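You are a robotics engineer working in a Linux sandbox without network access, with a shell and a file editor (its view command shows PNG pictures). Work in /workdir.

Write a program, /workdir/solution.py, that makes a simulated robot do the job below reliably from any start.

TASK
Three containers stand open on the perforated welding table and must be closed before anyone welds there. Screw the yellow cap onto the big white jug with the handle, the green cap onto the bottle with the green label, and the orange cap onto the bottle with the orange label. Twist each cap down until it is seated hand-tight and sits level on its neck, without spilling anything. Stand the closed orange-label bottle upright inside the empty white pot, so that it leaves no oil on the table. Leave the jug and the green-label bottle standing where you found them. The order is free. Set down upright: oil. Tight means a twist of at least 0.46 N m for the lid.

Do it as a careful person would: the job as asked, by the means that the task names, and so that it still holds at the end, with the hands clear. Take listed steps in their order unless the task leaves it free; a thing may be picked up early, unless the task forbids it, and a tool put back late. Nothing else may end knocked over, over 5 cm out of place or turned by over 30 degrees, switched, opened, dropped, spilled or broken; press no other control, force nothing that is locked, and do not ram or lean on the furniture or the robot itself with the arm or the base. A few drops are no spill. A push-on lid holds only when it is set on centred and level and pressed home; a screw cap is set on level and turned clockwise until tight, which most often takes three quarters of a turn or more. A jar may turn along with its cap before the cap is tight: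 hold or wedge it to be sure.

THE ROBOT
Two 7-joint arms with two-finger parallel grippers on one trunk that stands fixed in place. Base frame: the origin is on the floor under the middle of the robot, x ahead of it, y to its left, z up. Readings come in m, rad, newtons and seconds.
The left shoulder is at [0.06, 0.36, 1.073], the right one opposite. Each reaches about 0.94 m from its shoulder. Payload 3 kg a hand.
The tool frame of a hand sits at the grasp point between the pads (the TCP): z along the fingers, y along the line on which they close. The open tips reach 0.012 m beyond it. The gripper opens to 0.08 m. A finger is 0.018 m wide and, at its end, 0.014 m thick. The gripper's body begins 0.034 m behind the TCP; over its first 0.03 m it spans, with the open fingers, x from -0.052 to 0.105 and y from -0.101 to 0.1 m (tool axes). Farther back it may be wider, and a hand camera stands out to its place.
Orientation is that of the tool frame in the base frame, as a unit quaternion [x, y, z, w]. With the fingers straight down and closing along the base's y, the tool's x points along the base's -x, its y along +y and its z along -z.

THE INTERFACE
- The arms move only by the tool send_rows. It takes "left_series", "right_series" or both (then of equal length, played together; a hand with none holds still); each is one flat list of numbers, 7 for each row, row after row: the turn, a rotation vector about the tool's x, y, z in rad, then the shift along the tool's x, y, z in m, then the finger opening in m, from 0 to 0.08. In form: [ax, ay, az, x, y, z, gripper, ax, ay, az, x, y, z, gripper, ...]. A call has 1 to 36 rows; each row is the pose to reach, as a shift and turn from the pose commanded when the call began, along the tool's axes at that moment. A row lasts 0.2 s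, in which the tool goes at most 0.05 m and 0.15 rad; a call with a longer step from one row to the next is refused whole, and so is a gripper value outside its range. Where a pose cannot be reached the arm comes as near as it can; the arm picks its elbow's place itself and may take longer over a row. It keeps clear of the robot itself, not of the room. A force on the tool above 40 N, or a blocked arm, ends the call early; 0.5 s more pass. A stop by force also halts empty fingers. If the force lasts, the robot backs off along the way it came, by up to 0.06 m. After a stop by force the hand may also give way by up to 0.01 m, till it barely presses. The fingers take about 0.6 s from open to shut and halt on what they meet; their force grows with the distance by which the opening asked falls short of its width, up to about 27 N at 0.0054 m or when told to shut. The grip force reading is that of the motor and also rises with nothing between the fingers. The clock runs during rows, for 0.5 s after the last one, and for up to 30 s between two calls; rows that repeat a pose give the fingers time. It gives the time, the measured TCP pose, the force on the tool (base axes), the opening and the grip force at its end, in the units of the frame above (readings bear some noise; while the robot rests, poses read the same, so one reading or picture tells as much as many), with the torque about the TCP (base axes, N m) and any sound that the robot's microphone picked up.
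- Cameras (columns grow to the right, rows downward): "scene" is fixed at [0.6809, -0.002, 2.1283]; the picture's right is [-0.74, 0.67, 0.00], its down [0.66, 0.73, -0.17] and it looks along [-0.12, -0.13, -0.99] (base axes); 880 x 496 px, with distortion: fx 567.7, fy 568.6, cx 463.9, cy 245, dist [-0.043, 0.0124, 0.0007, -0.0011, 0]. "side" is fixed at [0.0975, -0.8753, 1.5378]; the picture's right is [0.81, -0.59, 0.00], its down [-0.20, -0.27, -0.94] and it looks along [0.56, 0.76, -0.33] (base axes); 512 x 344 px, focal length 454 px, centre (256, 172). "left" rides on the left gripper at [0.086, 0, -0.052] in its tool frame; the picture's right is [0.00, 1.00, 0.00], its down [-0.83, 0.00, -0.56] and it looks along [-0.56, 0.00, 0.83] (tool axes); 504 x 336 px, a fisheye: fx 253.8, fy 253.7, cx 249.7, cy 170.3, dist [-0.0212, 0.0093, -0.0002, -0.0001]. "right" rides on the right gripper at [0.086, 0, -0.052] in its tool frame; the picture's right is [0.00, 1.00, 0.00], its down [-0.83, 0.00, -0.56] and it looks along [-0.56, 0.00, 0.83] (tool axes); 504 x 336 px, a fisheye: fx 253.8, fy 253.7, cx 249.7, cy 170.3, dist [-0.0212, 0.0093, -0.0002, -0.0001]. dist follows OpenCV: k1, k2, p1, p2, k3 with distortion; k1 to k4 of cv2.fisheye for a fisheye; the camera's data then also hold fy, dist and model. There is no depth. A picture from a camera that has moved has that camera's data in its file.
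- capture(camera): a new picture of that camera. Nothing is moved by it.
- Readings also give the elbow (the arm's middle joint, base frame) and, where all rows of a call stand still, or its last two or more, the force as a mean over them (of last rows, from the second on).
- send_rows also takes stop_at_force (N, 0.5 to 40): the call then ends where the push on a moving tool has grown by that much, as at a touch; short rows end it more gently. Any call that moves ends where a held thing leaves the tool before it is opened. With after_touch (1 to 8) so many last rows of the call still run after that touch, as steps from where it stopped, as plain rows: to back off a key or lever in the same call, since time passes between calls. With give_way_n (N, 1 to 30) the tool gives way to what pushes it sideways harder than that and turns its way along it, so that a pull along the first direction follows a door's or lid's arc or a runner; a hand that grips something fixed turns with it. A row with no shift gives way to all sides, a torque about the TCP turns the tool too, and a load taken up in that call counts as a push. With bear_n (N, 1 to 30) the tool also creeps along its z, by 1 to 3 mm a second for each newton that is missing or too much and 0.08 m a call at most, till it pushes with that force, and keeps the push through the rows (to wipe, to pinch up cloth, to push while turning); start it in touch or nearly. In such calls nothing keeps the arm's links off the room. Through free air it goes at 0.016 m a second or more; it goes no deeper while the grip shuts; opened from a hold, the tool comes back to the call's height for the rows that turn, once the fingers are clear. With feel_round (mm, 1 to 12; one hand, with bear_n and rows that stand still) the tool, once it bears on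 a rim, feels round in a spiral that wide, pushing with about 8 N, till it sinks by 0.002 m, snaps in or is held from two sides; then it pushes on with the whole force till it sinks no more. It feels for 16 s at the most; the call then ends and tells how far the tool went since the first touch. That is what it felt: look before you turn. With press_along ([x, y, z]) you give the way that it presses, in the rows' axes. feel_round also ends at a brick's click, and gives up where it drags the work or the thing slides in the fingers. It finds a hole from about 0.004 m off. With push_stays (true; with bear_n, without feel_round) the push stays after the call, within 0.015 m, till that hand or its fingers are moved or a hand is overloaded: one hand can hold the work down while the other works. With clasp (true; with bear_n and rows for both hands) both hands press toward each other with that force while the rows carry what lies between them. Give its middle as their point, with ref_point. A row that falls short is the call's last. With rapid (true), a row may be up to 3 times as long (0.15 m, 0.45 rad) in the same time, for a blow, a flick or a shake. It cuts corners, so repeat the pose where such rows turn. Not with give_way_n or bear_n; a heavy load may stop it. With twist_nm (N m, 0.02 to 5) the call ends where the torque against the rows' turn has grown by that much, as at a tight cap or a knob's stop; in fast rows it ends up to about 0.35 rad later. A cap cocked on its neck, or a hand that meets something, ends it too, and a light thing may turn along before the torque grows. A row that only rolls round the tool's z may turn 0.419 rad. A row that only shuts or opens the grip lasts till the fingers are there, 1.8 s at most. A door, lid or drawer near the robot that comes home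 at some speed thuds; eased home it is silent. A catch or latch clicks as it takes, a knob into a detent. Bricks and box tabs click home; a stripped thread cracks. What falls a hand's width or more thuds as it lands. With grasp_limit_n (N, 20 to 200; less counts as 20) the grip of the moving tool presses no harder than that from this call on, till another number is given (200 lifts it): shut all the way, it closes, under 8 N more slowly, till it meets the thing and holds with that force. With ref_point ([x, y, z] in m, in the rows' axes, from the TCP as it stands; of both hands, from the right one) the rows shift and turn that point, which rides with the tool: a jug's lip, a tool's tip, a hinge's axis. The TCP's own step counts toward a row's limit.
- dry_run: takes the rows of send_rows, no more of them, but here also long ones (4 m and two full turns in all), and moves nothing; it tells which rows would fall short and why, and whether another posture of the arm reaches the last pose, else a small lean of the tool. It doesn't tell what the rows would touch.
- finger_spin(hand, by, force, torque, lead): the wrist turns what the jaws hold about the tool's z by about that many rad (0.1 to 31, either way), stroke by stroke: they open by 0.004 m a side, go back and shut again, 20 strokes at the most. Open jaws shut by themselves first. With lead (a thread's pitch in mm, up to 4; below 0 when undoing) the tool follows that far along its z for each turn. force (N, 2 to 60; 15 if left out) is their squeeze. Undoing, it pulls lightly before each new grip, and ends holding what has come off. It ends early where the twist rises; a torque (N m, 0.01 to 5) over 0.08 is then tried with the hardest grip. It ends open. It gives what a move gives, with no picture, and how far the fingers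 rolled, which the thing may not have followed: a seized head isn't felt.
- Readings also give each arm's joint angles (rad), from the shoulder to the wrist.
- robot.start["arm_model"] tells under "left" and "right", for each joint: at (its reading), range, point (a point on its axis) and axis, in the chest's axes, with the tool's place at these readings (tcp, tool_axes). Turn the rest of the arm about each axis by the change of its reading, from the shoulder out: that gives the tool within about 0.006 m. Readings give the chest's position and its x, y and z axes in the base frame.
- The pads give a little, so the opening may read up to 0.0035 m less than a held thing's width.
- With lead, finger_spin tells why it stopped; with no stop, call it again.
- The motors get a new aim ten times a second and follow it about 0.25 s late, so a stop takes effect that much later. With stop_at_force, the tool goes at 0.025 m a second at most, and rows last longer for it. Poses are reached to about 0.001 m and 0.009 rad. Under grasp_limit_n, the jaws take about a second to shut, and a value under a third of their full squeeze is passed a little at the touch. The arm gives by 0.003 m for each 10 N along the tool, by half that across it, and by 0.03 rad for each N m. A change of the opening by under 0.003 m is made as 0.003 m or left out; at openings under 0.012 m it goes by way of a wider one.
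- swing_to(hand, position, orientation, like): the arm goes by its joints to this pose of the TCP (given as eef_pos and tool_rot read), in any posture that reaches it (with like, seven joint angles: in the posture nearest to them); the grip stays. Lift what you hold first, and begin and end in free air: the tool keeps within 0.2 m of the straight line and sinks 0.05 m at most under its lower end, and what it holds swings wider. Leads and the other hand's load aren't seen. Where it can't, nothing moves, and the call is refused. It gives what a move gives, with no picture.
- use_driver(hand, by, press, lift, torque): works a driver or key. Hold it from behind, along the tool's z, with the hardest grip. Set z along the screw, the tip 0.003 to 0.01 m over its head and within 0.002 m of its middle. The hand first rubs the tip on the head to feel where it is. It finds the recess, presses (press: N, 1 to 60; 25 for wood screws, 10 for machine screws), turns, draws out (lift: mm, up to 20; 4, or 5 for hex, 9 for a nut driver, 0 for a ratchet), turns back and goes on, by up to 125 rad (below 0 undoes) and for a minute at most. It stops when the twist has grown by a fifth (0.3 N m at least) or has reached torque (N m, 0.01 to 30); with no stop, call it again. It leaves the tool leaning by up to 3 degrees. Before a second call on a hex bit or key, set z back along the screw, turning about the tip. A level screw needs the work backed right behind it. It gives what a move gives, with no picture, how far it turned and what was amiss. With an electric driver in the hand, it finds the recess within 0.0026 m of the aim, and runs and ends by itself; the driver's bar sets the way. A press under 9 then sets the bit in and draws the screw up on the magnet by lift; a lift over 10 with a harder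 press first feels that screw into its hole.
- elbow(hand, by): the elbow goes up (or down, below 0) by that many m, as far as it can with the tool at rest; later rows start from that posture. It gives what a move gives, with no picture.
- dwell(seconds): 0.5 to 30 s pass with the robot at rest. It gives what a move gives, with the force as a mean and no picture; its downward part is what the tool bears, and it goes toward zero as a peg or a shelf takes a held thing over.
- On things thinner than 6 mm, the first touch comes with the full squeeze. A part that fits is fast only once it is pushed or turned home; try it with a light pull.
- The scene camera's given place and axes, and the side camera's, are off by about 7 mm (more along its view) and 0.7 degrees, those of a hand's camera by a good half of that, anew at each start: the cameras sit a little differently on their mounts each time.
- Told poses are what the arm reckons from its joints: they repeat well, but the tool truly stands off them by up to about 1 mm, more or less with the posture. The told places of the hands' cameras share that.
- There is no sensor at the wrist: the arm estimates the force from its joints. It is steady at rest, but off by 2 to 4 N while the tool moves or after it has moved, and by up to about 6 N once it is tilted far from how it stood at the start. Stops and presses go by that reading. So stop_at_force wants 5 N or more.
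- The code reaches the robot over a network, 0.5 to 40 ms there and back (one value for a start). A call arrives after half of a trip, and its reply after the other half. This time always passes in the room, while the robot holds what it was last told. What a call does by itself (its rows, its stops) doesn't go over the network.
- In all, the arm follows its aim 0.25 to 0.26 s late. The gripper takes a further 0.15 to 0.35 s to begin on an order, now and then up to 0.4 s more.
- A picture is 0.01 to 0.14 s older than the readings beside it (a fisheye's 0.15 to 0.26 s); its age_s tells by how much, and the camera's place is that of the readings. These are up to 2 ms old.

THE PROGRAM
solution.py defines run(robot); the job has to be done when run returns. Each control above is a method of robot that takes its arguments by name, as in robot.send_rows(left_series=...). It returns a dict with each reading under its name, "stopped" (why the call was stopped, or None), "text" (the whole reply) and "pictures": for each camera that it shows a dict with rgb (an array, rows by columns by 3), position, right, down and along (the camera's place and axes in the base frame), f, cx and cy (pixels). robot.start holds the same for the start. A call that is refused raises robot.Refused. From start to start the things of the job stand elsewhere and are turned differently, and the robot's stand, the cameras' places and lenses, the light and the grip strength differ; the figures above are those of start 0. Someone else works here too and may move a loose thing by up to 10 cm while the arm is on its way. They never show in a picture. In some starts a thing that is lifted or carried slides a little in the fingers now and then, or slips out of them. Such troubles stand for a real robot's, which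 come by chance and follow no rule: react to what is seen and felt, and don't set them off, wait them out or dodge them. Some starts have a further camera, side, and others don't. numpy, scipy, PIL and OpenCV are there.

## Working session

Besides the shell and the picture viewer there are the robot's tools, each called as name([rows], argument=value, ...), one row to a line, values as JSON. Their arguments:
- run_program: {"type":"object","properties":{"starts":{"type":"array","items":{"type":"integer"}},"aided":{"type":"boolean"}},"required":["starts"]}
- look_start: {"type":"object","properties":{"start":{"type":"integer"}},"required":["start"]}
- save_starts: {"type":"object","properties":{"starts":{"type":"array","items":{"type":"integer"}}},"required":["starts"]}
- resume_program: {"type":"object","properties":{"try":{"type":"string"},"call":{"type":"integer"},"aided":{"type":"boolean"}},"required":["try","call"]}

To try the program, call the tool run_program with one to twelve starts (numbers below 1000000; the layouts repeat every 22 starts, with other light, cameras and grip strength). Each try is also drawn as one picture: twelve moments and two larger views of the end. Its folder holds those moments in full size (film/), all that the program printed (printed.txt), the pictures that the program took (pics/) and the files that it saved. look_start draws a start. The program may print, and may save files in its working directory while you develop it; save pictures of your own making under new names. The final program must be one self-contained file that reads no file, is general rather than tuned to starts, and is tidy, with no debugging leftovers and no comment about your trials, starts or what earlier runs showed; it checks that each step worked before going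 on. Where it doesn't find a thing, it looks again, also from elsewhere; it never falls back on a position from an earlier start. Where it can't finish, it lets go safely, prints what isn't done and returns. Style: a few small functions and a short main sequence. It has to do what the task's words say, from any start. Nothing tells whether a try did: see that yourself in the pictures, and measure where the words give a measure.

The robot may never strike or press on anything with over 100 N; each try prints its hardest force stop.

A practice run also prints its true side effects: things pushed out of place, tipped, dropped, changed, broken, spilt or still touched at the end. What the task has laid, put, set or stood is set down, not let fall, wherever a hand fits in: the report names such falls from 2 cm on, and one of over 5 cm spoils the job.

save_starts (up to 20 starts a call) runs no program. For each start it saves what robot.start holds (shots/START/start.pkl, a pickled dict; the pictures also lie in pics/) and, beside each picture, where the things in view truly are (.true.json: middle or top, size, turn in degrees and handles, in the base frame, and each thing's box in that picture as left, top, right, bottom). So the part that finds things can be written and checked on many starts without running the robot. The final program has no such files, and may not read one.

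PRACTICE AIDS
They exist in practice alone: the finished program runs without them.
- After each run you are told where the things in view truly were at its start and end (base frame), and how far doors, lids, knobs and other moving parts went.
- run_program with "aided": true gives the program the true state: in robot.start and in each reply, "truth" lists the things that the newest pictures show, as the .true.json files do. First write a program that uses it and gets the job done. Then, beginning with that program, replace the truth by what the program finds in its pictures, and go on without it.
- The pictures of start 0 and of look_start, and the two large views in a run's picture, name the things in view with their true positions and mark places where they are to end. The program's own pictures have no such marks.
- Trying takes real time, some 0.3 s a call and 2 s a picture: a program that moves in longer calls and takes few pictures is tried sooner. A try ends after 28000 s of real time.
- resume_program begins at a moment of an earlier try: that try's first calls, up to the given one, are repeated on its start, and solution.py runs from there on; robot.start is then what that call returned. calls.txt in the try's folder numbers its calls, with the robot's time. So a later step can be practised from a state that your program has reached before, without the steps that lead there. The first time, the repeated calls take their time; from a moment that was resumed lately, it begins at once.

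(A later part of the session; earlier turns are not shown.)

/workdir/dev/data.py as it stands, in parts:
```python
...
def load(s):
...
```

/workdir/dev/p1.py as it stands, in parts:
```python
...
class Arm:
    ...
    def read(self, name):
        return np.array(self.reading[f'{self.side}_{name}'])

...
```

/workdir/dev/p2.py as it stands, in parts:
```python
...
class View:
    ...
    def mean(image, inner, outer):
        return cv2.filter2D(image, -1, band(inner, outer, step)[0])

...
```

```bash
cd /workdir/dev && cat > rep.py <<'E'
import pickle,sys,glob,numpy as np,os
np.set_printoptions(precision=1,suppress=True,floatmode='fixed',linewidth=220)
def short(n): return {'orange-label bottle':'oil','green-label bottle':'cool'}.get(n,n.replace(' cap','C'))
def report(f,tags=None):
    D=pickle.load(open(f+'/log.pkl','rb')); print('==',os.path.basename(f),open(f+'/printed.txt').read().strip().replace('\n',' | ')[:900])
    line=''
    for e in D['events']:
        t=e['tag']; n=short(e['name'])
        if tags and t not in tags: continue
        if t=='capped': line+=f" {n} {e['on']:.2f}/{e['off']:.2f}"; continue
        if t=='find': line+=f" |{n} {e['score']:.2f} {e['n']}"; continue
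        h=f"{e['t']:4.0f} c{e['call']} p{e['pic']} {t} {n}"
        if t=='survey': print(h,line,'yaw %.0f'%np.degrees(e['yaw'])); line=''
        elif t=='sight': f_=e['fit']; print(h,(f_['place']-e['was'])[:2]*1000,'sh %.2f sw %.1f'%(f_['share'],f_['swell']*1000))
        elif t=='inhand': f_=e['fit']; print(h,e['slide']*1000,'tilt %.1f sh %.2f sw %.1f'%(np.degrees(f_['tilt']),f_['share'],f_['swell']*1000))
        elif t=='lowered': print(h,'high %.1f'%(e['high']*1000),e.get('miss',0)*1000,e.get('force',''))
        elif t=='stroke': print(h,'idle %.2f grip %.0f dz %.1f'%(e['idle'],e['grip'],e['dz']*1000),e['force'],len(e['twists']),'mean %.2f'%np.mean(e['twists'][:21]),' '.join('%.0f'%(100*x) for x in e['twists'][-12:]))
        else: print(h,{k:(np.round(v,4).tolist() if isinstance(v,(np.ndarray,float)) else v) for k,v in e.items() if k not in('tag','name','t','call','pic','was')})
if __name__=='__main__':
    for f in sorted(glob.glob('/workdir/runs/'+sys.argv[1])): report(f,sys.argv[2:])
E
python3 rep.py '025*'
```

```text
== 025_start0 Setback: there is no free way to carry the yellow cap | Setback: there is no free way to carry the yellow cap | Setback: there is no free way to carry the yellow cap | Setback: there is no free way to carry the yellow cap | Not done: the jug is not tightly closed. | t 641.1 cpu 50
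  36 c28 p8 survey   jug 0.32/0.90 oil 0.31/0.89 cool 0.15/0.88 |yellowC 0.90 8 |orangeC 0.95 9 |greenC 0.94 9 |pot 0.67 7 |cool 0.36 5 |oil 0.39 2 |jug 0.49 4 yaw 44
  82 c59 p17 survey   jug 0.33/0.95 oil 0.31/0.96 cool 0.16/0.94 |yellowC 0.95 8 |orangeC 0.96 9 |greenC 0.94 9 |pot 0.69 7 |cool 0.36 5 |oil 0.39 2 |jug 0.49 4 yaw 44
  82 c59 p17 fetch oil {'arm': 'right', 'pose': [20.0, 12.0]}
  97 c63 p18 sight oil [-0.6 -1.5] sh 0.92 sw -0.1
 107 c71 p18 lowered oil high 0.4 0 
 115 c77 p18 fetch orangeC {'arm': 'right', 'pose': [30.0, 0.0]}
 120 c81 p19 sight orangeC [-0.1 -1.1] sh 0.73 sw 0.1
 129 c89 p20 sight oil [0.7 0.0] sh 0.81 sw 0.3
 129 c89 p20 inhand orangeC [ 0.1 -0.1 -0.5] tilt -0.6 sh 0.55 sw 0.2
 134 c92 p20 lowered orangeC high -0.1 [ 0.0 -0.3] [ 0.1 -0.9 -0.9]
 148 c102 p21 sight oil [-0.7 -0.2] sh 0.91 sw 0.4
 157 c107 p21 hold oil {'arm': 'left', 'width': 0.0694, 'force': [-0.2, 3.4, 4.1]}
 164 c111 p22 sight oil [ 0.1 -0.6] sh 0.83 sw 0.2
 196 c146 p22 stroke right idle 0.23 grip 27 dz -2.0 [-1.9  1.1  7.3] 21 mean 0.08 6 2 15 5 6 -0 14 12 -6 18 4 5
 223 c173 p22 stroke right idle 0.23 grip 27 dz -1.7 [-4.3 -1.1  7.9] 41 mean 0.08 -9 -10 10 1 -1 -9 1 3 30 45 50 88
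 251 c190 p22 fetch oil {'arm': 'right', 'pose': [40.0, 36.0]}
 256 c194 p23 sight oil [-0.3  0.4] sh 0.73 sw 0.1
 278 c208 p26 lowered oil high -0.3 0 
 321 c241 p35 survey   jug 0.32/0.94 oil 0.86/0.58 cool 0.16/0.94 |yellowC 0.94 8 |greenC 0.94 9 |pot 0.58 7 |cool 0.37 5 |oil 0.86 6 |jug 0.49 4 yaw 44
 321 c241 p35 fetch greenC {'arm': 'left', 'pose': [-40.0, 0.0]}
 335 c245 p36 sight greenC [-0.1  1.6] sh 0.73 sw 0.1
 344 c253 p37 sight cool [0.3 1.4] sh 0.90 sw 0.2
 344 c253 p37 inhand greenC [1.4 1.7 0.3] tilt 0.1 sh 0.68 sw -0.1
 348 c256 p37 lowered greenC high 9.2 [ 0.7 -0.2] [1.3 0.2 1.2]
 350 c260 p38 sight cool [-0.1  0.2] sh 0.87 sw 0.1
 350 c260 p38 inhand greenC [1.5 1.8 0.3] tilt -0.1 sh 0.71 sw -0.1
 355 c263 p38 lowered greenC high 0.2 [0.0 0.7] [1.0 2.0 0.4]
 369 c272 p39 sight cool [ 0.4 -0.8] sh 0.91 sw 0.3
 380 c277 p39 hold cool {'arm': 'left', 'width': 0.0759, 'force': [0.3, 3.3, 4.5]}
 387 c282 p40 sight cool [-0.3 -1.0] sh 0.88 sw 0.1
 419 c317 p40 stroke right idle 0.25 grip 27 dz -1.4 [-0.9 -2.1  6.2] 21 mean -0.03 1 2 -8 -6 -4 -17 5 -6 -17 7 21 2
 446 c344 p40 stroke right idle 0.25 grip 25 dz -2.3 [1.4 1.0 6.9] 41 mean -0.03 4 -8 -22 -8 -11 -7 14 41 54 47 49 65
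 507 c386 p49 survey   jug 0.32/0.94 oil 0.86/0.58 cool 0.93/0.28 |yellowC 0.94 8 |pot 0.59 7 |cool 0.93 5 |oil 0.86 6 |jug 0.48 4 yaw 44
 554 c418 p58 survey   jug 0.32/0.93 oil 0.86/0.58 cool 0.93/0.28 |yellowC 0.93 8 |pot 0.58 7 |cool 0.93 5 |oil 0.86 6 |jug 0.50 4 yaw 44
 597 c449 p67 survey   jug 0.32/0.93 oil 0.86/0.58 cool 0.93/0.28 |yellowC 0.93 8 |pot 0.58 7 |cool 0.93 5 |oil 0.86 6 |jug 0.50 4 yaw 44
 641 c480 p76 survey   jug 0.32/0.94 oil 0.86/0.58 cool 0.92/0.28 |yellowC 0.94 8 |pot 0.58 7 |cool 0.92 5 |oil 0.86 6 |jug 0.50 4 yaw 44
== 025_start5 Setback: there is no free way to carry the yellow cap | Setback: the left arm did not get through: stopped in row 2 (left hand): the force on the tool changed by as much as was asked; the commanded pose now lies on the row's line, as far along as the tool got | Setback: there is no free way to carry the yellow cap | Setback: the left arm did not get through: stopped in row 2 (left hand): the force on the tool changed by as much as was asked; the commanded pose now lies on the row's line, as far along as the tool got | Setback: there is no free way to carry the yellow cap | Setback: there is no free way to carry the yellow cap | Not done: the jug is not tightly closed. | t 741.9 cpu 63
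  36 c28 p8 survey   jug 0.31/0.90 oil 0.29/0.86 cool 0.19/0.84 |yellowC 0.90 7 |orangeC 0.96 9 |greenC 0.95 9 |pot 0.60 7 |cool 0.34 5 |oil 0.45 5 |jug 0.52 4 yaw 48
  81 c59 p17 survey   jug 0.32/0.96 oil 0.28/0.96 cool 0.24/0.95 |yellowC 0.96 7 |orangeC 0.96 9 |greenC 0.95 9 |pot 0.63 7 |cool 0.35 5 |oil 0.44 5 |jug 0.52 4 yaw 48
  81 c59 p17 fetch oil {'arm': 'left', 'pose': [-40.0, 0.0]}
  95 c63 p18 sight oil [2.1 0.5] sh 0.94 sw -0.1
 105 c71 p18 lowered oil high -0.1 0 
 113 c77 p18 fetch orangeC {'arm': 'right', 'pose': [40.0, 12.0]}
 118 c81 p19 sight orangeC [0.1 0.6] sh 0.75 sw 0.1
 128 c89 p20 sight oil [-2.2  0.2] sh 0.90 sw 0.2
 128 c89 p20 inhand orangeC [-0.3  0.4  0.3] tilt -0.3 sh 0.67 sw -0.1
 133 c92 p20 lowered orangeC high 9.8 [0.7 0.3] [-1.3 -0.8  2.4]
 135 c96 p21 sight oil [-0.1 -0.3] sh 0.79 sw 0.2
 135 c96 p21 inhand orangeC [-0.3  0.4  0.4] tilt -0.2 sh 0.64 sw -0.1
 140 c99 p21 lowered orangeC high 0.3 [ 0.1 -0.4] [0.8 0.0 0.8]
 152 c108 p22 sight oil [-0.0 -0.7] sh 0.94 sw 0.4
 161 c113 p22 hold oil {'arm': 'right', 'width': 0.0693, 'force': [2.4, 2.7, 1.2]}
 166 c117 p23 sight oil [-0.8  0.6] sh 0.81 sw 0.2
 197 c152 p23 stroke left idle -0.11 grip 42 dz -1.3 [1.9 0.4 5.3] 21 mean 0.02 -10 7 5 7 2 27 -6 19 6 6 -5 3
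 222 c177 p23 stroke left idle -0.11 grip 42 dz -1.6 [ 3.7 -3.6  8.2] 39 mean 0.02 6 -3 -3 1 10 19 1 13 26 48 61 91
 247 c193 p23 fetch oil {'arm': 'left', 'pose': [-40.0, 12.0]}
 252 c197 p24 sight oil [ 2.3 -0.1] sh 0.81 sw 0.2
 272 c211 p27 lowered oil high -0.8 0 
 310 c243 p36 survey   jug 0.32/0.96 oil 0.85/0.56 cool 0.24/0.96 |yellowC 0.96 7 |greenC 0.96 9 |pot 0.61 7 |cool 0.36 5 |oil 0.85 5 |jug 0.52 4 yaw 48
 310 c243 p36 fetch greenC {'arm': 'right', 'pose': [30.0, 0.0]}
 322 c247 p37 sight greenC [0.2 0.6] sh 0.75 sw 0.1
 333 c255 p38 sight cool [0.2 0.6] sh 0.76 sw 0.3
 333 c255 p38 inhand greenC [-0.4  0.6 -0.0] tilt -0.0 sh 0.69 sw -0.0
 338 c258 p38 lowered greenC high 0.1 [ 0.1 -0.6] [-0.9  0.5 -1.0]
 352 c267 p39 sight cool [ 1.4 -1.9] sh 0.92 sw 0.3
 359 c271 p39 stop  {'why': "stopped in row 2 (left hand): the force on the tool changed by as much as was asked; the commanded pose now lies on the row's line, as far along as the tool got", 'pos': [0.5877, -0.0197, 1.0774], 'force': [0.5, -1.4, 1.0], 'sound': ''}
 406 c306 p48 survey   jug 0.32/0.96 oil 0.82/0.55 cool 0.89/0.12 |yellowC 0.96 7 |pot 0.62 7 |cool 0.89 5 |oil 0.82 5 |jug 0.52 4 yaw 48
 450 c337 p57 survey   jug 0.32/0.96 oil 0.84/0.55 cool 0.89/0.12 |yellowC 0.96 7 |pot 0.62 7 |cool 0.89 5 |oil 0.84 5 |jug 0.52 4 yaw 48
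 460 c340 p58 sight cool [ 1.5 -0.5] sh 0.93 sw 0.2
 467 c344 p58 stop  {'why': "stopped in row 2 (left hand): the force on the tool changed by as much as was asked; the commanded pose now lies on the row's line, as far along as the tool got", 'pos': [0.5883, -0.0193, 1.0775], 'force': [2.1, -2.6, 2.2], 'sound': ''}
 512 c379 p67 survey   jug 0.32/0.96 oil 0.84/0.55 cool 0.89/0.12 |yellowC 0.96 7 |pot 0.63 7 |cool 0.89 5 |oil 0.84 5 |jug 0.53 4 yaw 48
 556 c410 p76 survey   jug 0.32/0.96 oil 0.82/0.56 cool 0.89/0.12 |yellowC 0.96 7 |pot 0.63 7 |cool 0.89 5 |oil 0.82 5 |jug 0.53 4 yaw 48
 567 c413 p77 sight cool [1.7 0.3] sh 0.92 sw 0.2
 576 c418 p77 hold cool {'arm': 'left', 'width': 0.0757, 'force': [2.9, -2.8, 1.3]}
 583 c423 p78 sight cool [-2.8 -0.2] sh 0.78 sw 0.1
 614 c458 p78 stroke right idle 0.07 grip 42 dz -1.6 [-0.5 -0.6  7.2] 21 mean 0.03 -0 -4 20 9 28 19 -6 9 -8 19 -3 -9
 639 c482 p78 stroke right idle 0.07 grip 42 dz -1.0 [1.1 1.2 8.2] 38 mean 0.03 -7 -4 -0 7 9 12 -11 4 11 40 56 66
 698 c525 p87 survey   jug 0.32/0.95 oil 0.85/0.55 cool 0.89/0.12 |yellowC 0.95 7 |pot 0.63 7 |cool 0.89 5 |oil 0.85 5 |jug 0.52 4 yaw 48
 742 c556 p96 survey   jug 0.32/0.96 oil 0.85/0.55 cool 0.89/0.12 |yellowC 0.96 7 |pot 0.62 7 |cool 0.89 5 |oil 0.85 5 |jug 0.52 4 yaw 48
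```

```bash
cd /workdir/dev; ls -la; cat mk.sh; cat p1.py
```

```text
total 98312
drwxr-xr-x 2 agent agent     4096 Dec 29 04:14 .
drwxr-xr-x 8 agent agent     4096 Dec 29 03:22 ..
-rw-r--r-- 1 agent agent 95800448 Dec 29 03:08 R.npy
-rw-r--r-- 1 agent agent     3378 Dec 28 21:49 c1.py
-rw-r--r-- 1 agent agent     1802 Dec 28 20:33 cam.py
-rw-r--r-- 1 agent agent     1225 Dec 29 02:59 data.py
-rw-r--r-- 1 agent agent     1931 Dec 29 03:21 dbg.py
-rw-r--r-- 1 agent agent      754 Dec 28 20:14 e1.py
-rw-r--r-- 1 agent agent     1611 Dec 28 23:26 e10.py
-rw-r--r-- 1 agent agent     2036 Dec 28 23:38 e11.py
-rw-r--r-- 1 agent agent     2425 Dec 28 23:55 e12.py
-rw-r--r-- 1 agent agent      769 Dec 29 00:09 e13.py
-rw-r--r-- 1 agent agent      801 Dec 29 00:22 e14.py
-rw-r--r-- 1 agent agent     4880 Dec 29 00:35 e15.py
-rw-r--r-- 1 agent agent     1173 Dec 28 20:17 e2.py
-rw-r--r-- 1 agent agent      950 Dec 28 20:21 e3.py
-rw-r--r-- 1 agent agent     1353 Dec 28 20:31 e4.py
-rw-r--r-- 1 agent agent     1132 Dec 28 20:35 e5.py
-rw-r--r-- 1 agent agent     1191 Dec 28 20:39 e6.py
-rw-r--r-- 1 agent agent     2586 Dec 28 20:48 e7.py
-rw-r--r-- 1 agent agent     1601 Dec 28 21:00 e8.py
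-rw-r--r-- 1 agent agent     1898 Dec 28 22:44 e9.py
-rw-r--r-- 1 agent agent      371 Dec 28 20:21 fix.py
-rw-r--r-- 1 agent agent      598 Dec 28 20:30 kin.py
-rw-r--r-- 1 agent agent     1220 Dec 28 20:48 kin2.py
-rw-r--r-- 1 agent agent     2477 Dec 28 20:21 lib0.py
-rw-r--r-- 1 agent agent  2722205 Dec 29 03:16 m1.png
-rw-r--r-- 1 agent agent  1535591 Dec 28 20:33 m2.png
-rw-r--r-- 1 agent agent      128 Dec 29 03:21 mk.sh
-rw-r--r-- 1 agent agent      785 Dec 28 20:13 mont.py
-rw-r--r-- 1 agent agent     6040 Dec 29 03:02 mounts.pkl
-rw-r--r-- 1 agent agent     1920 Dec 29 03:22 o1.txt
-rw-r--r-- 1 agent agent     1918 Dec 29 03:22 o2.txt
-rw-r--r-- 1 agent agent      702 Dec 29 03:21 off.py
-rw-r--r-- 1 agent agent    17256 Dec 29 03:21 p1.py
-rw-r--r-- 1 agent agent    15668 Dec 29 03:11 p1_old.py
-rw-r--r-- 1 agent agent    12007 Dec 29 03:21 p2.py
-rw-r--r-- 1 agent agent     8367 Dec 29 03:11 p2_old.py
-rw-r--r-- 1 agent agent    13412 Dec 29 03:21 p3.py
-rw-r--r-- 1 agent agent     8636 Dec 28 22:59 p3a.py
-rw-r--r-- 1 agent agent   127609 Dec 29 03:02 rec44.pkl
-rw-r--r-- 1 agent agent   130624 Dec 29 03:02 rec55.pkl
-rw-r--r-- 1 agent agent     1671 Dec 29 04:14 rep.py
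-rw-r--r-- 1 agent agent      605 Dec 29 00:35 spy.py
-rw-r--r-- 1 agent agent      742 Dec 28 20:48 t1.py
-rw-r--r-- 1 agent agent     2449 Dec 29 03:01 t10.py
-rw-r--r-- 1 agent agent     1209 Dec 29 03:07 t11.py
-rw-r--r-- 1 agent agent     1570 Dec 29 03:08 t12.py
-rw-r--r-- 1 agent agent      572 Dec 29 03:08 t13.py
-rw-r--r-- 1 agent agent     1087 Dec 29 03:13 t14.py
-rw-r--r-- 1 agent agent     1729 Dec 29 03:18 t15.py
-rw-r--r-- 1 agent agent     1160 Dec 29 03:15 t16.py
-rw-r--r-- 1 agent agent     3053 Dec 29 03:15 t17.py
-rw-r--r-- 1 agent agent     1645 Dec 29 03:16 t18.py
-rw-r--r-- 1 agent agent     1483 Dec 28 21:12 t2.py
-rw-r--r-- 1 agent agent      676 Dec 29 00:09 t3.py
-rw-r--r-- 1 agent agent      764 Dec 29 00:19 t4.py
-rw-r--r-- 1 agent agent      786 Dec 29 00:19 t5.py
-rw-r--r-- 1 agent agent     1770 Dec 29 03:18 t6.py
-rw-r--r-- 1 agent agent      928 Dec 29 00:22 t7.py
-rw-r--r-- 1 agent agent     1006 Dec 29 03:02 t8.py
-rw-r--r-- 1 agent agent     1006 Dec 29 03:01 t9.py
-rw-r--r-- 1 agent agent      611 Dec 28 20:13 tab.py
-rw-r--r-- 1 agent agent     1686 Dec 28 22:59 tp.py
-rw-r--r-- 1 agent agent      644 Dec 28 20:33 v1.py
-rw-r--r-- 1 agent agent      314 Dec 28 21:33 v2.py
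-rw-r--r-- 1 agent agent      722 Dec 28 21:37 v3.py
-rw-r--r-- 1 agent agent      592 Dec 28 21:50 v4.py
-rw-r--r-- 1 agent agent      649 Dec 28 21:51 v5.py
-rw-r--r-- 1 agent agent      275 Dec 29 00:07 v6.py
-rw-r--r-- 1 agent agent      436 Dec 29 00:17 v7.py
-rw-r--r-- 1 agent agent      669 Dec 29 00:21 v8.py
cd /workdir/dev; cat p1.py p2.py p3.py $1 dbg.py > ../solution.py; python3 -m py_compile ../solution.py && wc -l ../solution.py
"""Screws the caps onto the jug and the two bottles, and stands the oil bottle in the pot."""
from dataclasses import dataclass
from itertools import product

import cv2
import numpy as np
from scipy.interpolate import interp1d
from scipy.optimize import least_squares
from scipy.spatial import Delaunay
from scipy.spatial.transform import Rotation

TABLE = 0.94          # height of the table top
TRAVEL = 1.29         # height at which the hands cross the table
HOVER = 0.06          # a hand pauses and looks this far above its goal
MARGIN = 0.006        # least planned gap between the robot and a thing
STROKE = 2.6          # turn of the wrist between two grips on a cap
REST = [0, -0.7, 0, 1.85, 0, 1.85, 0]
UP = np.array([0, 0, 1.0, 0, 0])


class Setback(Exception):
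    """A step did not go as it should."""


@dataclass(eq=False)
class Thing:
    """Something that stands upright. Heights count from its base."""
    name: str
    colour: str
    height: float
    shape: list               # its layers: radius, top and, if it is a box, half the flat length and width
    rings: list               # radius and height of the circles that the cameras measure
    grip: float = None        # height at which the fingers take it from above
    cap: 'Thing' = None
    collar: list = ()         # the ring in the cap's colour under a bottle's neck
    capped: bool = False
    tight: bool = False
    place: np.ndarray = None  # middle of its base
    yaw: float = 0
    was_at: np.ndarray = None  # where it stood before the robot shifted it
    was_yaw: float = 0         # how it was turned before the robot twisted its cap

    @property
    def radius(self):
        radius, _, *flats = self.shape[0]
        return radius + np.linalg.norm(flats)

    @property
    def seat(self):
        """Height of the base of its cap, once that is on."""
        return self.height - self.cap.height + (0.0034 if self.tight else 0.0064)

    @property
    def top(self):
        """The rings of its mouth, or of the cap on it."""
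        return np.array([*self.collar, *np.add(self.cap.rings, [0, self.seat])] if self.capped else self.rings)

    @property
    def width(self):
        """Its width where the fingers take it."""
        return 2 * self.top[:, 0].max()


def bottle(colour, radius, height):
    cap = Thing(f'{colour} cap', colour, 0.016, [(0.019, 0.016)],
                [(0.01885, 0.0006), (0.01895, 0.0144), (0.0181, 0.0162)], 0.0155)
    return Thing(f'{colour}-label bottle', colour, height,
                 [(radius, height - 0.053), (radius - 0.007, height - 0.033), (0.02, height + 0.006)],
                 [(0.0146, height)], height - 0.004, cap, [(0.018, height - 0.0185)])


def job_things():
    cap = Thing('yellow cap', 'yellow', 0.022, [(0.024, 0.022)],
                [(0.0237, 0.0003), (0.02345, 0.0187), (0.0228, 0.0211)], 0.019)
    jug = Thing('jug', 'yellow', 0.268, [(0.015, 0.228, 0.07, 0.044), (0.05, 0.245), (0.024, 0.274)],
                [(0.0208, 0.2558)], 0.267, cap)
    pot = Thing('pot', None, 0.07, [(0.058, 0.07)], [(0.057, 0.07)])
    return jug, bottle('orange', 0.036, 0.178), bottle('green', 0.04, 0.198), pot


# ---------------------------------------------------------------- arms
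# A pose is (x, y, z, yaw, pitch): the jaws close horizontally, and the fingers point down,
# tilted by pitch toward the heading yaw.

def attitude(pose):
    return Rotation.from_euler('ZY', np.stack([pose[..., 3], np.pi - pose[..., 4]], -1))


def box(*spans):
    """Points that fill a box."""
    return list(product(*(np.linspace(a, b, int((b - a) / 0.03) + 2) for a, b in spans)))


FINGERS = np.array(box((-0.009, 0.009), (-0.045, 0.045), (-0.01, 0.012))
                   + box((-0.011, 0.011), (-0.06, 0.06), (-0.034, -0.012)))
PALM = np.array(box((-0.028, 0.028), (-0.104, 0.104), (-0.12, -0.036))
                + box((-0.052, 0.112), (-0.016, 0.016), (-0.082, -0.05)))
LINK_RADII = np.array([0.07] * 4 + [0.065] * 7 + [0.06] * 3 + [0.05] * 4)


class Arm:
    def __init__(self, robot, side):
        self.robot, self.side, self.reading = robot, side, robot.start
        self.sign = 1 if side == 'left' else -1
        self.model = {key: np.array(value) for key, value in robot.start['arm_model'][side].items()}
        for key in 'point', 'tcp':
            self.model[key] += robot.start['chest position']
        self.home = np.array([0.36, 0.33 * self.sign, 1.4, -0.35 * self.sign, 0.12])
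        self.pose = np.zeros(5)
        self.opening = 0.08
        self.trail = []           # the poses passed since home, to go back by
        self.taken_at = None      # the pose in which the thing that it carries was taken
        self.note(robot.start, 0)

    def read(self, name):
        return np.array(self.reading[f'{self.side}_{name}'])

    def note(self, reading, near):
        """Keeps a reading and the pose that it tells, with the yaw counted near a given one."""
        self.reading = reading
        _, across, along = Rotation.from_quat(self.read('tool_rot')).as_matrix().T
        yaw = near + (np.arctan2(-across[0], across[1]) - near + np.pi) % (2 * np.pi) - np.pi
        pitch = np.arctan2(along @ [np.cos(yaw), np.sin(yaw), 0], -along[2])
        self.pose = np.array([*self.read('eef_pos'), yaw, pitch])

    def settle(self):
        self.note(self.robot.dwell(seconds=0.5), self.pose[3])

    def send(self, rows, near=None, **options):
        """Plays rows of turns and shifts along the tool's axes; tells why they stopped, if they did."""
        series = np.c_[rows, np.full(len(rows), self.opening)].ravel().tolist()
        reading = self.robot.send_rows(**{f'{self.side}_series': series}, **options)
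        self.note(reading, self.pose[3] if near is None else near)
        return reading['stopped']

    def glide(self, goal, pace=0.04, **options):
        """Goes straight to a pose; tells why it stopped, if it did."""
        way = goal - self.pose
        count = int(max(np.linalg.norm(way[:3]) / pace, np.linalg.norm(way[3:]) / 0.13)) + 1
        for poses in np.array_split(np.linspace(self.pose, goal, count + 1)[1:], count // 20 + 1):
            back = Rotation.from_quat(self.read('tool_rot')).inv()
            rows = np.c_[(back * attitude(poses)).as_rotvec(), back.apply(poses[:, :3] - self.pose[:3])]
            if self.send(rows, poses[-1, 3], **options):
                return self.reading['stopped']
        return None

    def move(self, *poses, **options):
        """Goes through poses in free air."""
        for pose in poses:
            stop = self.glide(pose, **options)
            if stop or np.linalg.norm((pose - self.pose)[:3]) > 0.008:
                raise Setback(f'the {self.side} arm did not get through: {stop}')
            self.trail.append(pose)

    def lower(self, pose):
        """Lowers what the hand holds till it bears; tells how far above the pose that was."""
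        self.settle()
        self.glide(pose - 0.005 * UP, pace=0.003, stop_at_force=6)
        return self.pose[2] - pose[2]

    def grip(self, opening):
        """Opens or shuts the fingers; tells how far apart they end."""
        self.opening = min(opening, 0.08)
        self.send(np.zeros((1, 6)))
        return self.read('gripper_width')

    def take(self, width):
        """Shuts the fingers on something that wide."""
        if abs(self.grip(0) - width) > 0.005:
            raise Setback(f'the {self.side} hand did not get a proper grip')

    def let_go(self):
        if not self.opening:
            self.grip(self.read('gripper_width') + 0.016)
        self.taken_at = None

    def holds(self):
        return not self.opening and self.read('gripper_width') > 0.01

    def withdraw(self):
        """Goes home the way it came, and on that way puts back what it still carries."""
        self.settle()
        if self.taken_at is not None and not self.holds():
            self.taken_at, self.trail = None, list(self.approach(self.pose[None])[0])
        while self.taken_at is not None and self.trail[-1] is not self.taken_at:
            self.glide(self.trail.pop())
        if self.taken_at is not None:
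            self.lower(self.trail.pop())
        self.let_go()
        while self.trail:
            self.glide(self.trail.pop())
        self.opening = 0.08
        self.go_home()

    def go_home(self):
        self.move(self.home)
        if abs(self.read('joint angles')[2]) > 0.3:
            self.note(self.robot.swing_to(hand=self.side, position=self.home[:3].tolist(), like=REST,
                                          orientation=attitude(self.home).as_quat().tolist()), self.home[3])
        self.trail = []

    def forward(self, q):
        """Tool position and axes, joint points and joint axes for a batch of postures."""
        model, turn, shift, points, axes = self.model, np.eye(3)[None], np.zeros((len(q), 3)), [], []
        for angle, point, axis in zip((q - model['at']).T, model['point'], model['axis']):
            points.append(turn @ point + shift)
            turn = turn @ Rotation.from_rotvec(angle[:, None] * axis).as_matrix()
            axes.append(turn @ axis)
            shift = points[-1] - turn @ point
        return turn @ model['tcp'] + shift, turn @ model['tool_axes'].T, np.stack(points, 1), np.stack(axes, 1)

    def solve(self, poses, q):
        """The postures near q that reach the poses, well within the joints' ranges, and their misses."""
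        low, high = self.model['range'].T + [[0.15, 0.15, 0.15, 0.65, 0.15, 0.15, 0.15], [-0.15] * 7]
        for _ in range(4):
            tcp, tool, points, axes = self.forward(q)
            twist = (attitude(poses) * Rotation.from_matrix(tool).inv()).as_rotvec()
            miss = np.hstack([poses[:, :3] - tcp, 0.3 * twist])
            rates = np.concatenate([np.cross(axes, tcp[:, None] - points), 0.3 * axes], 2)
            step = rates @ np.linalg.solve(rates.transpose(0, 2, 1) @ rates + 1e-4 * np.eye(6), miss[..., None])
            q = np.clip(q + np.clip(step[..., 0], -0.5, 0.5), low, high)
        return q, np.linalg.norm(miss, axis=1)

    def body(self, q):
        """Points of the fingers and of the palm, and the middles of spheres along the links."""
        tcp, tool, points, axes = self.forward(q)
        shoulder, elbow, wrist, across = points[:, 1], points[:, 3], points[:, 5], axes[:, 5]
        links = ([shoulder + t * (elbow - shoulder) for t in np.linspace(0, 1, 4)]
                 + [elbow + t * (wrist - elbow) for t in np.linspace(0.1, 0.85, 7)]
                 + [wrist + t * across for t in (-0.06, 0, 0.06)]
                 + [tcp - t * tool[..., 2] for t in (0.15, 0.18, 0.21, 0.24)])
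        fingers, palm = (tcp[:, None] + part @ tool.transpose(0, 2, 1) for part in (FINGERS, PALM))
        return fingers, palm, np.stack(links, 1)

    def within_reach(self, poses):
        """The poses, drawn toward the shoulder as far as the arm's length demands."""
        wrist = poses[:, :3] - 0.207 * attitude(poses).as_matrix()[..., 2] - self.model['point'][0]
        span = np.linalg.norm(wrist[:, :2], axis=1, keepdims=True)
        excess = np.maximum(span - 0.08 - np.sqrt(0.7 ** 2 - wrist[:, 2:] ** 2), 0)
        return poses - np.pad(wrist[:, :2] * excess / span, ((0, 0), (0, 3)))

    def approach(self, poses, hover=HOVER):
        """The waypoints down to the poses: at travelling height, hovering, there."""
        above = poses + hover * UP
        gate = above + np.maximum(TRAVEL - above[:, 2:3], 0) * UP
        return [self.within_reach(gate), self.within_reach(above), poses]


# ---------------------------------------------------------------- planning

def gap(points, things, radii=0):
    """Least distance from each set of points to the things."""
    least = np.ones(points.shape[:-1])
    for thing in things:
        x, y, z = np.moveaxis((points - thing.place) @ Rotation.from_euler('z', thing.yaw).as_matrix(), -1, 0)
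        for radius, top, *flats in thing.shape:
            length, width = flats or (0, 0)
            out = np.sqrt(np.maximum(abs(x) - length, 0) ** 2 + np.maximum(abs(y) - width, 0) ** 2)
            least = np.minimum(least, np.sqrt(np.maximum(out - radius, 0) ** 2 + np.maximum(z - top, 0) ** 2))
    return (least - radii).min(-1)


@dataclass
class Plan:
    arm: Arm
    path: np.ndarray
    posture: np.ndarray
    merit: float


def best_plan(arm, waypoints, things, cost=0, beside=None):
    """Of several ways from home, the one with the most room for its cost; None if none is free."""
    paths = np.stack([np.tile(arm.home, (len(waypoints[0]), 1)), *waypoints], 1)
    q = np.tile(arm.solve(arm.home[None], np.array([REST], float))[0], (len(paths), 1))
    room, cost = np.full(len(paths), 0.03), cost + np.zeros(len(paths))
    for leg, t in product(range(len(waypoints)), np.linspace(0, 1, 6)[1:]):
        q, miss = arm.solve(paths[:, leg] * (1 - t) + paths[:, leg + 1] * t, q)
        fingers, palm, links = arm.body(q)
        room = np.min([room, gap(np.hstack([fingers, palm]), things), palm[..., 2].min(1) - TABLE,
                       gap(links, things, LINK_RADII), (links[..., 2] - LINK_RADII).min(1) - TABLE], 0)
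        if beside:
            apart = np.linalg.norm(links[:, :, None] - beside.arm.body(beside.posture[None])[2], axis=-1)
            room = np.minimum(room, (apart - LINK_RADII - LINK_RADII[:, None]).min((1, 2)) - 0.02)
        free = (miss < 0.001) & (room > MARGIN)
        paths, q, room, cost = paths[free], q[free], room[free], cost[free]
        if not free.any():
            return None
    merit = room - cost - 0.002 * np.square(q - REST).sum(1)
    best = merit.argmax()
    return Plan(arm, paths[best, 1:], q[best], merit[best])


def best_of(plans):
    return max(filter(None, plans), key=lambda plan: plan.merit, default=None)


def poses_at(point, yaws, pitches):
    return np.array([[*point, yaw, pitch] for yaw, pitch in product(np.radians(yaws), np.radians(pitches))])


def route(thing, goal, lift, things):
    """Three places through which a thing passes the others, as low and as straight as may be."""
    turn = np.linspace(0, 2 * np.pi, 12)
    base = thing.radius * np.stack([np.cos(turn), np.sin(turn), 0 * turn], 1)
    ends = np.array([thing.place, goal])
    vias = sorted(ends.mean(0) + box((-0.18, 0.18), (-0.12, 0.12), (0, 0)),
                  key=lambda via: np.linalg.norm(ends - via, axis=1).sum() + 0.1 * np.linalg.norm(ends.mean(0) - via))
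    for extra, room in product((0, 0.15) if lift > 0.01 else (0,), (0.03, 0.015)):
        for via in vias:
            places = np.array([ends[0], via, ends[1]])
            places[:, 2] = ends[:, 2].max() + lift + extra
            if gap(np.linspace(places[:2], places[1:], 20).reshape(-1, 1, 3) + base, things).min() > room:
                return places
    return None


def plan_carry(arms, thing, goal, lift, things):
    """Plans to take a thing from above, shift it without turning it, and let go."""
    places = route(thing, goal, lift, things)
    if places is None:
        return None
    take = poses_at(thing.place + [0, 0, thing.grip], range(-180, 181, 10), (-24, -12, 0, 12, 24, 36))
    up, via, over, put = (take + [*(place - thing.place), 0, 0] for place in (*places, goal))
    return best_of(best_plan(arm, [*arm.approach(take), up, via, over, *arm.approach(put + 0.02 * UP, 0.04)[::-1]],
                             things, 0.04 * np.abs(take[:, 4])) for arm in arms)


def plan_hold(arm, bottle, place, things):
    """Plans to come down round a bottle with level fingers, the camera over the hand."""
    poses = poses_at(place + [0, 0, bottle.height - 0.1], range(-315, 316, 15), [-90])
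    poses[:, :3] -= 0.007 * attitude(poses).as_matrix()[..., 2]
    gate, hover, _ = arm.approach(poses, 0.17)
    return best_plan(arm, [gate + [0, 0, 0, 0, 0.8], hover, poses], things)


def plan_twist(arm, vessel, place, things, beside=None):
    """Plans to take the cap on a vessel from straight above and turn it by a stroke."""
    poses = poses_at(place + [0, 0, vessel.height + 0.005], range(-90, 181, 15), [0])
    return best_plan(arm, [*arm.approach(poses), poses - [0, 0, 0, STROKE, 0]], things, beside=beside)


def plan_closing(arms, vessel, place, things):
    """The plans of the hand that turns the cap and, for a bottle, of the hand that holds it."""
    pairs = []
    for turner, holder in arms, arms[::-1]:
        twist, hold = plan_twist(turner, vessel, place, things), None
        if twist and vessel.collar:
            hold = plan_hold(holder, vessel, place, things)
            twist = hold and plan_twist(turner, vessel, place, things, hold)
        if twist:
            pairs.append((twist, hold))
    return max(pairs, key=lambda pair: sum(plan.merit for plan in pair if plan), default=None)


def free_spots(thing, things, floor):
    """Places for a thing, its own first and then ever farther; floor tells where the table is known to be bare."""
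    yield thing.place
    for far, angle in product(np.arange(0.03, 0.22, 0.03), np.radians(range(0, 360, 20))):
        spot = thing.place + [far * np.cos(angle), far * np.sin(angle), 0]
        if floor.find_simplex(spot[:2]) >= 0 and gap(spot[None], things, thing.radius) > 0.03:
            yield spot
```

```bash
cd /workdir/dev; cat p2.py
```

```text
# ---------------------------------------------------------------- seeing

HUES = {'green': (165, 28), 'orange': (26, 13), 'yellow': (52, 17)}


class View:
    """A picture, as maps of darkness and of each colour, and the camera that took it."""

    def __init__(self, picture, mount):
        self.lens, self.mount = picture, mount
        self.told = np.array(picture['position']), np.array([picture[axis] for axis in ('right', 'down', 'along')]).T
        rgb = picture['rgb'].astype(np.float32)
        light = rgb.mean(2)
        grey = (light > 60) & (light < 235) & (np.ptp(rgb, axis=2) < 0.3 * light)
        rgb /= np.median(rgb[grey] / light[grey, None], axis=0)
        hue, saturation, value = cv2.split(cv2.cvtColor(rgb, cv2.COLOR_RGB2HSV))
        vivid = np.clip((saturation - 0.08) / 0.25, 0, 1) * np.clip(value / 20 - 1, 0, 1)
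        self.colours = {name: vivid * np.clip((width - abs(hue - mid)) / 5, 0, 1) for name, (mid, width) in HUES.items()}
        self.rgb, self.dark = rgb, -np.log(light + 15)
        self.clear = np.zeros_like(light)
        self.clear[4:-4, 4:-4] = 1
        if picture['model'] == 'fisheye':
            rows, columns = np.indices(light.shape)
            aside = abs(columns - picture['cx'])
            self.clear[(np.hypot(aside, rows - picture['cy']) > 265) | (rows > 232) & (aside > 65) & (aside < rows - 80)] = 0

    @property
    def camera(self):
        """Its place and axes, corrected for the way in which it sits on its mount."""
        eye, axes = self.told
        return eye + axes @ self.mount[:3], axes @ Rotation.from_rotvec(self.mount[3:]).as_matrix()

    def pixels(self, points):
        (eye, axes), lens, k = self.camera, self.lens, self.lens['dist']
        x, y, z = np.moveaxis((points - eye) @ axes, -1, 0)
        aside = np.hypot(x, y) + 1e-9
        if lens['model'] == 'fisheye':
            angle = np.arctan2(aside, z)
            scale = angle * np.polyval([*k[::-1], 1], angle ** 2) / aside
        else:
            scale = np.polyval([k[1], k[0], 1], (aside / z) ** 2) / z
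        return np.stack([x * scale * lens['f'] + lens['cx'], y * scale * lens['fy'] + lens['cy']], -1).astype(np.float32)

    def shows(self, point):
        """Whether a point lies in the picture and is seen steeply enough to be measured."""
        ray = self.camera[0] - point
        return self.sample(self.clear, point[None, None])[0, 0] > 0 and ray[2] > 0.55 * np.linalg.norm(ray)

    def sample(self, image, points):
        return cv2.remap(image, self.pixels(points), None, cv2.INTER_LINEAR, borderMode=cv2.BORDER_REPLICATE)


def band(inner, outer, step):
    """A kernel that averages over a ring, and the direction of each of its cells."""
    cells = np.arange(-int(outer / step) - 1, int(outer / step) + 2)
    spots = cells[:, None] + 1j * cells
    kernel = np.clip(abs(spots) - inner / step + 1, 0, 1) * np.clip(outer / step - abs(spots) + 1, 0, 1)
    return kernel / kernel.sum(), np.angle(spots)


def evidence(view, thing, places):
    """For a grid of places, how much the view speaks for each of the thing's marks there."""
    step, (radius, high) = places[1, 0, 0] - places[0, 0, 0], thing.top[-3:].mean(0)

    def plane(image, height):
        return view.sample(image, places + [0, 0, height]).astype(float)

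    def mean(image, inner, outer):
        return cv2.filter2D(image, -1, band(inner, outer, step)[0])

    def circle(image, order, noise):
        slope = -(cv2.Sobel(image, -1, 0, 1) + 1j * cv2.Sobel(image, -1, 1, 0)) / 8
        slope = (slope / np.hypot(abs(slope), noise * step)) ** order
        kernel, angle = band(radius, radius, step)
        return (cv2.filter2D(slope.real, -1, kernel * np.cos(order * angle))
                + cv2.filter2D(slope.imag, -1, kernel * np.sin(order * angle)))

    if len(thing.top) > 1:
        colour = plane(view.colours[thing.colour], high)
        return [mean(colour, 0, 0.8 * radius) - 1.5 * mean(colour, 1.5 * radius, 2 * radius)]
    dark = plane(view.dark, high)
    if not thing.cap:
        return [circle(dark, 2, 5)]
    if not thing.collar:
        body = np.clip(plane(view.dark, 0.2) - np.median(view.dark), -0.3, 0.3)
        return [circle(dark, 1, 15), np.minimum(mean(dark, 0, 0.8 * radius) - mean(dark, 1.2 * radius, 2 * radius), 0.6), 0.2 - mean(body, 0.03, 0.055)]
    collar = plane(view.colours[thing.colour], high - 0.016)
    return [circle(dark, 1, 15), mean(collar, 0.016, 0.018) - mean(collar, 0.026, 0.03)]


def search(views, thing, middle, reach, step):
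    """The place within reach of a middle at which the views show the thing best, and how well."""
    edge = int(0.06 / step)
    xs, ys = (step * np.arange(-int(far / step) - edge, int(far / step) + edge + 1) for far in np.broadcast_to(reach, 2))
    places = middle + np.dstack(np.broadcast_arrays(xs[:, None], ys, 0))
    tops, marks, weights = places + [0, 0, thing.height], 0, 0.1
    for view in views:
        rays = view.camera[0] - tops
        weight = view.sample(view.clear, tops) * rays[..., 2] ** 2 / np.square(rays).sum(-1)
        marks += weight * np.array(evidence(view, thing, places))
        weights += weight
    score = cv2.GaussianBlur(np.maximum(marks / weights, 0).prod(0) ** (1 / len(marks)), (0, 0), 0.7)
    score, places = score[edge:-edge, edge:-edge], places[edge:-edge, edge:-edge]
    search.last = score, places
    return places.reshape(-1, 3)[score.argmax()], score.max()


RING = np.array([[np.cos(angle), np.sin(angle), 0] for angle in np.linspace(0, 2 * np.pi, 60, endpoint=False)])


@dataclass
class Fit:
    """An outline laid over a picture, and the share of it that lies on edges."""
    place: np.ndarray
    tilt: float
    swell: float
    share: float


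def edges(view, thing, line, normals, reach):
    """How many pixels outside each point of a line the thing's edge is seen, and how clearly."""
    offsets = np.arange(-reach - 1.5, reach + 1.5, 0.125, np.float32)

    def profiles(image, aside=0):
        return cv2.remap(image, line[:, None] + normals[:, None] * (offsets[:, None] + aside), None, cv2.INTER_LINEAR)

    rise = np.gradient(cv2.GaussianBlur(profiles(view.rgb), (0, 0), 4, sigmaY=0.5), axis=1)
    edge = np.linalg.norm(rise, axis=2)
    if len(thing.top) > 1:
        colour = view.colours[thing.colour]
        edge *= np.clip(2 * (profiles(colour, -2) - profiles(colour, 2)), 0.1, 1)
    elif thing.cap:
        edge *= rise.sum(2) > 0
    found = offsets[edge.argmax(1)]
    return found, np.clip(edge.max(1) / (np.median(edge.max(1)) + 0.1), 0, 1) * (abs(found) < offsets[-2])


def trace(view, thing, place, hinge=None):
    """Fits the outline of a thing that stands, or of one that can sink and tilt between jaws along a hinge."""
    middle = np.array([0, 0, thing.top[:, 1].mean()])
    rings = np.concatenate([np.c_[radius * RING + [0, 0, height] - middle, RING] for radius, height in thing.top])
    pixel = np.linalg.norm(view.camera[0] - place - middle) / view.lens['f']
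    values, steps, reaches = np.r_[place, 0, 0], np.diag([1.0, 1, 1, 50, 1]), [0.003, 0.0015, 0.0007]
    if hinge is None:
        steps, hinge = steps[[0, 1, 4]], np.zeros(3)
    else:
        steps, reaches = np.array([[*hinge, 0, 0], *steps[2:]]), [0.008, *reaches]

    def project(spots, values):
        turn = Rotation.from_rotvec(values[3] * hinge)
        return view.pixels(values[:3] + middle + turn.apply(spots[:, :3] + values[4] * spots[:, 3:]))

    for reach in np.divide(reaches, pixel):
        corners = project(rings, values)
        hull = cv2.convexHull(corners, returnPoints=False).ravel()
        hull = np.r_[hull, hull[0]]
        run = np.r_[0, np.linalg.norm(np.diff(corners[hull], axis=0), axis=1).cumsum()]
        spots = interp1d(run, rings[hull], axis=0)(np.linspace(0, run[-1], 80, endpoint=False))
        line = project(spots, values)
        normals = (np.roll(line, -1, 0) - np.roll(line, 1, 0))[:, ::-1] * np.float32([1, -1])
        normals /= np.linalg.norm(normals, axis=1, keepdims=True)
        found, clarity = edges(view, thing, line, normals, reach)
        rates = np.stack([((project(spots, values + pixel * step) - line) * normals).sum(1) for step in steps], 1)
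        moves = least_squares(lambda moves: np.r_[clarity * (rates @ moves - found), 0.01 * moves],
                              np.zeros(len(steps)), loss='cauchy', f_scale=max(0.5, 0.1 * reach)).x
        values = values + pixel * moves @ steps
    trace.last = line + normals * found[:, None]
    share = np.mean(clarity * (abs(rates @ moves - found) < 0.7)) * (abs(values[4]) < 0.0012 + pixel)
    return Fit(values[:3], *values[3:], share)


def locate(view, thing, near, reach):
    """Where a view shows a thing that stands within reach of a place."""
    place, _ = search([view], thing, near, reach, 0.002)
    away = (place - view.camera[0]) * [1, 1, 0] / (view.camera[0][2] - place[2] - thing.height)
    return max((trace(view, thing, start) for start in (place, place + 0.009 * away, near)), key=lambda fit: fit.share)


def box_yaw(views, thing):
    """The turn of a box-shaped thing, to within half a turn, from the edges of its foot and its shoulders."""
    radius, _, length, width = thing.shape[0]
    along, yaws = np.linspace(-0.9, 0.9, 12), np.radians(np.arange(0, 180, 2))
    half = np.r_[length + radius + 1j * width * along, length * along + 1j * (width + radius)]
    turns = np.exp(1j * yaws)[:, None]
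    spots, normals, score = np.r_[half, -half] * turns, np.repeat([1, 1j, -1, -1j], 12) * turns, 0
    for view, height in product(views, (0, 0.12, 0.21)):
        inner, outer = (thing.place + np.dstack([side.real, side.imag, np.full(side.shape, height)])
                        for side in (spots - 0.003 * normals, spots + 0.003 * normals))
        contrast = np.linalg.norm(view.sample(view.rgb, inner) - view.sample(view.rgb, outer), axis=2)
        facing = ((outer - inner) * (view.camera[0] - outer)).sum(2) > 0
        score += (np.minimum(contrast, 30) * view.sample(view.clear, outer) * (~facing / 2 if height else facing)).sum(1)
    return yaws[score.argmax()]


@dataclass
class Sighting:
    """A line of sight, in a camera's own axes, to a spot at a known height."""
    spot: object
    height: float
    line: np.ndarray
    noise: float
    told: tuple
    mount: np.ndarray


def sighting(view, spot, point):
    line = (point - view.camera[0]) @ view.camera[1]
    return Sighting(spot, point[2], line, np.hypot(0.0003, 0.2 * np.linalg.norm(line) / view.lens['f']), view.told, view.mount)


def calibrate(sightings):
    """Corrects the cameras' mounts, so that the lines of sight to each spot meet; gives where they do."""
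    mounts = {id(seen.mount): seen.mount for seen in sightings}
    spots = list(dict.fromkeys(seen.spot for seen in sightings))
    rows, wanted = [], []
    for seen in sightings:
        (eye, axes), line = seen.told, seen.line
        across = (np.eye(3) - np.outer(line, line) / (line @ line)) / seen.noise
        row = np.zeros((3, 6 * len(mounts) + 2 * len(spots)))
        row[:, 6 * list(mounts).index(id(seen.mount)):][:, :6] = across @ np.c_[-np.eye(3), np.cross(np.eye(3), line)]
        row[:, 6 * len(mounts) + 2 * spots.index(seen.spot):][:, :2] = across @ axes.T[:, :2]
        rows.append(row)
        wanted.append(across @ axes.T @ (eye - [0, 0, seen.height]))
    rows, wanted, trust = np.array(rows), np.array(wanted), np.ones(len(rows))
    prior = np.diag(np.r_[np.tile([0.005] * 3 + [0.008] * 3, len(mounts)), np.full(2 * len(spots), 100)] ** -2)
    for _ in range(6):
        weighted = (rows * trust[:, None, None]).reshape(-1, len(prior)).T
        best = np.linalg.solve(weighted @ rows.reshape(-1, len(prior)) + prior, weighted @ wanted.ravel())
        trust = 1 / (1 + np.square(rows @ best - wanted).sum(1) / 4)
    for mount, values in zip(mounts.values(), best[:6 * len(mounts)].reshape(-1, 6)):
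        mount[:] = values
    return dict(zip(spots, best[6 * len(mounts):].reshape(-1, 2)))
```

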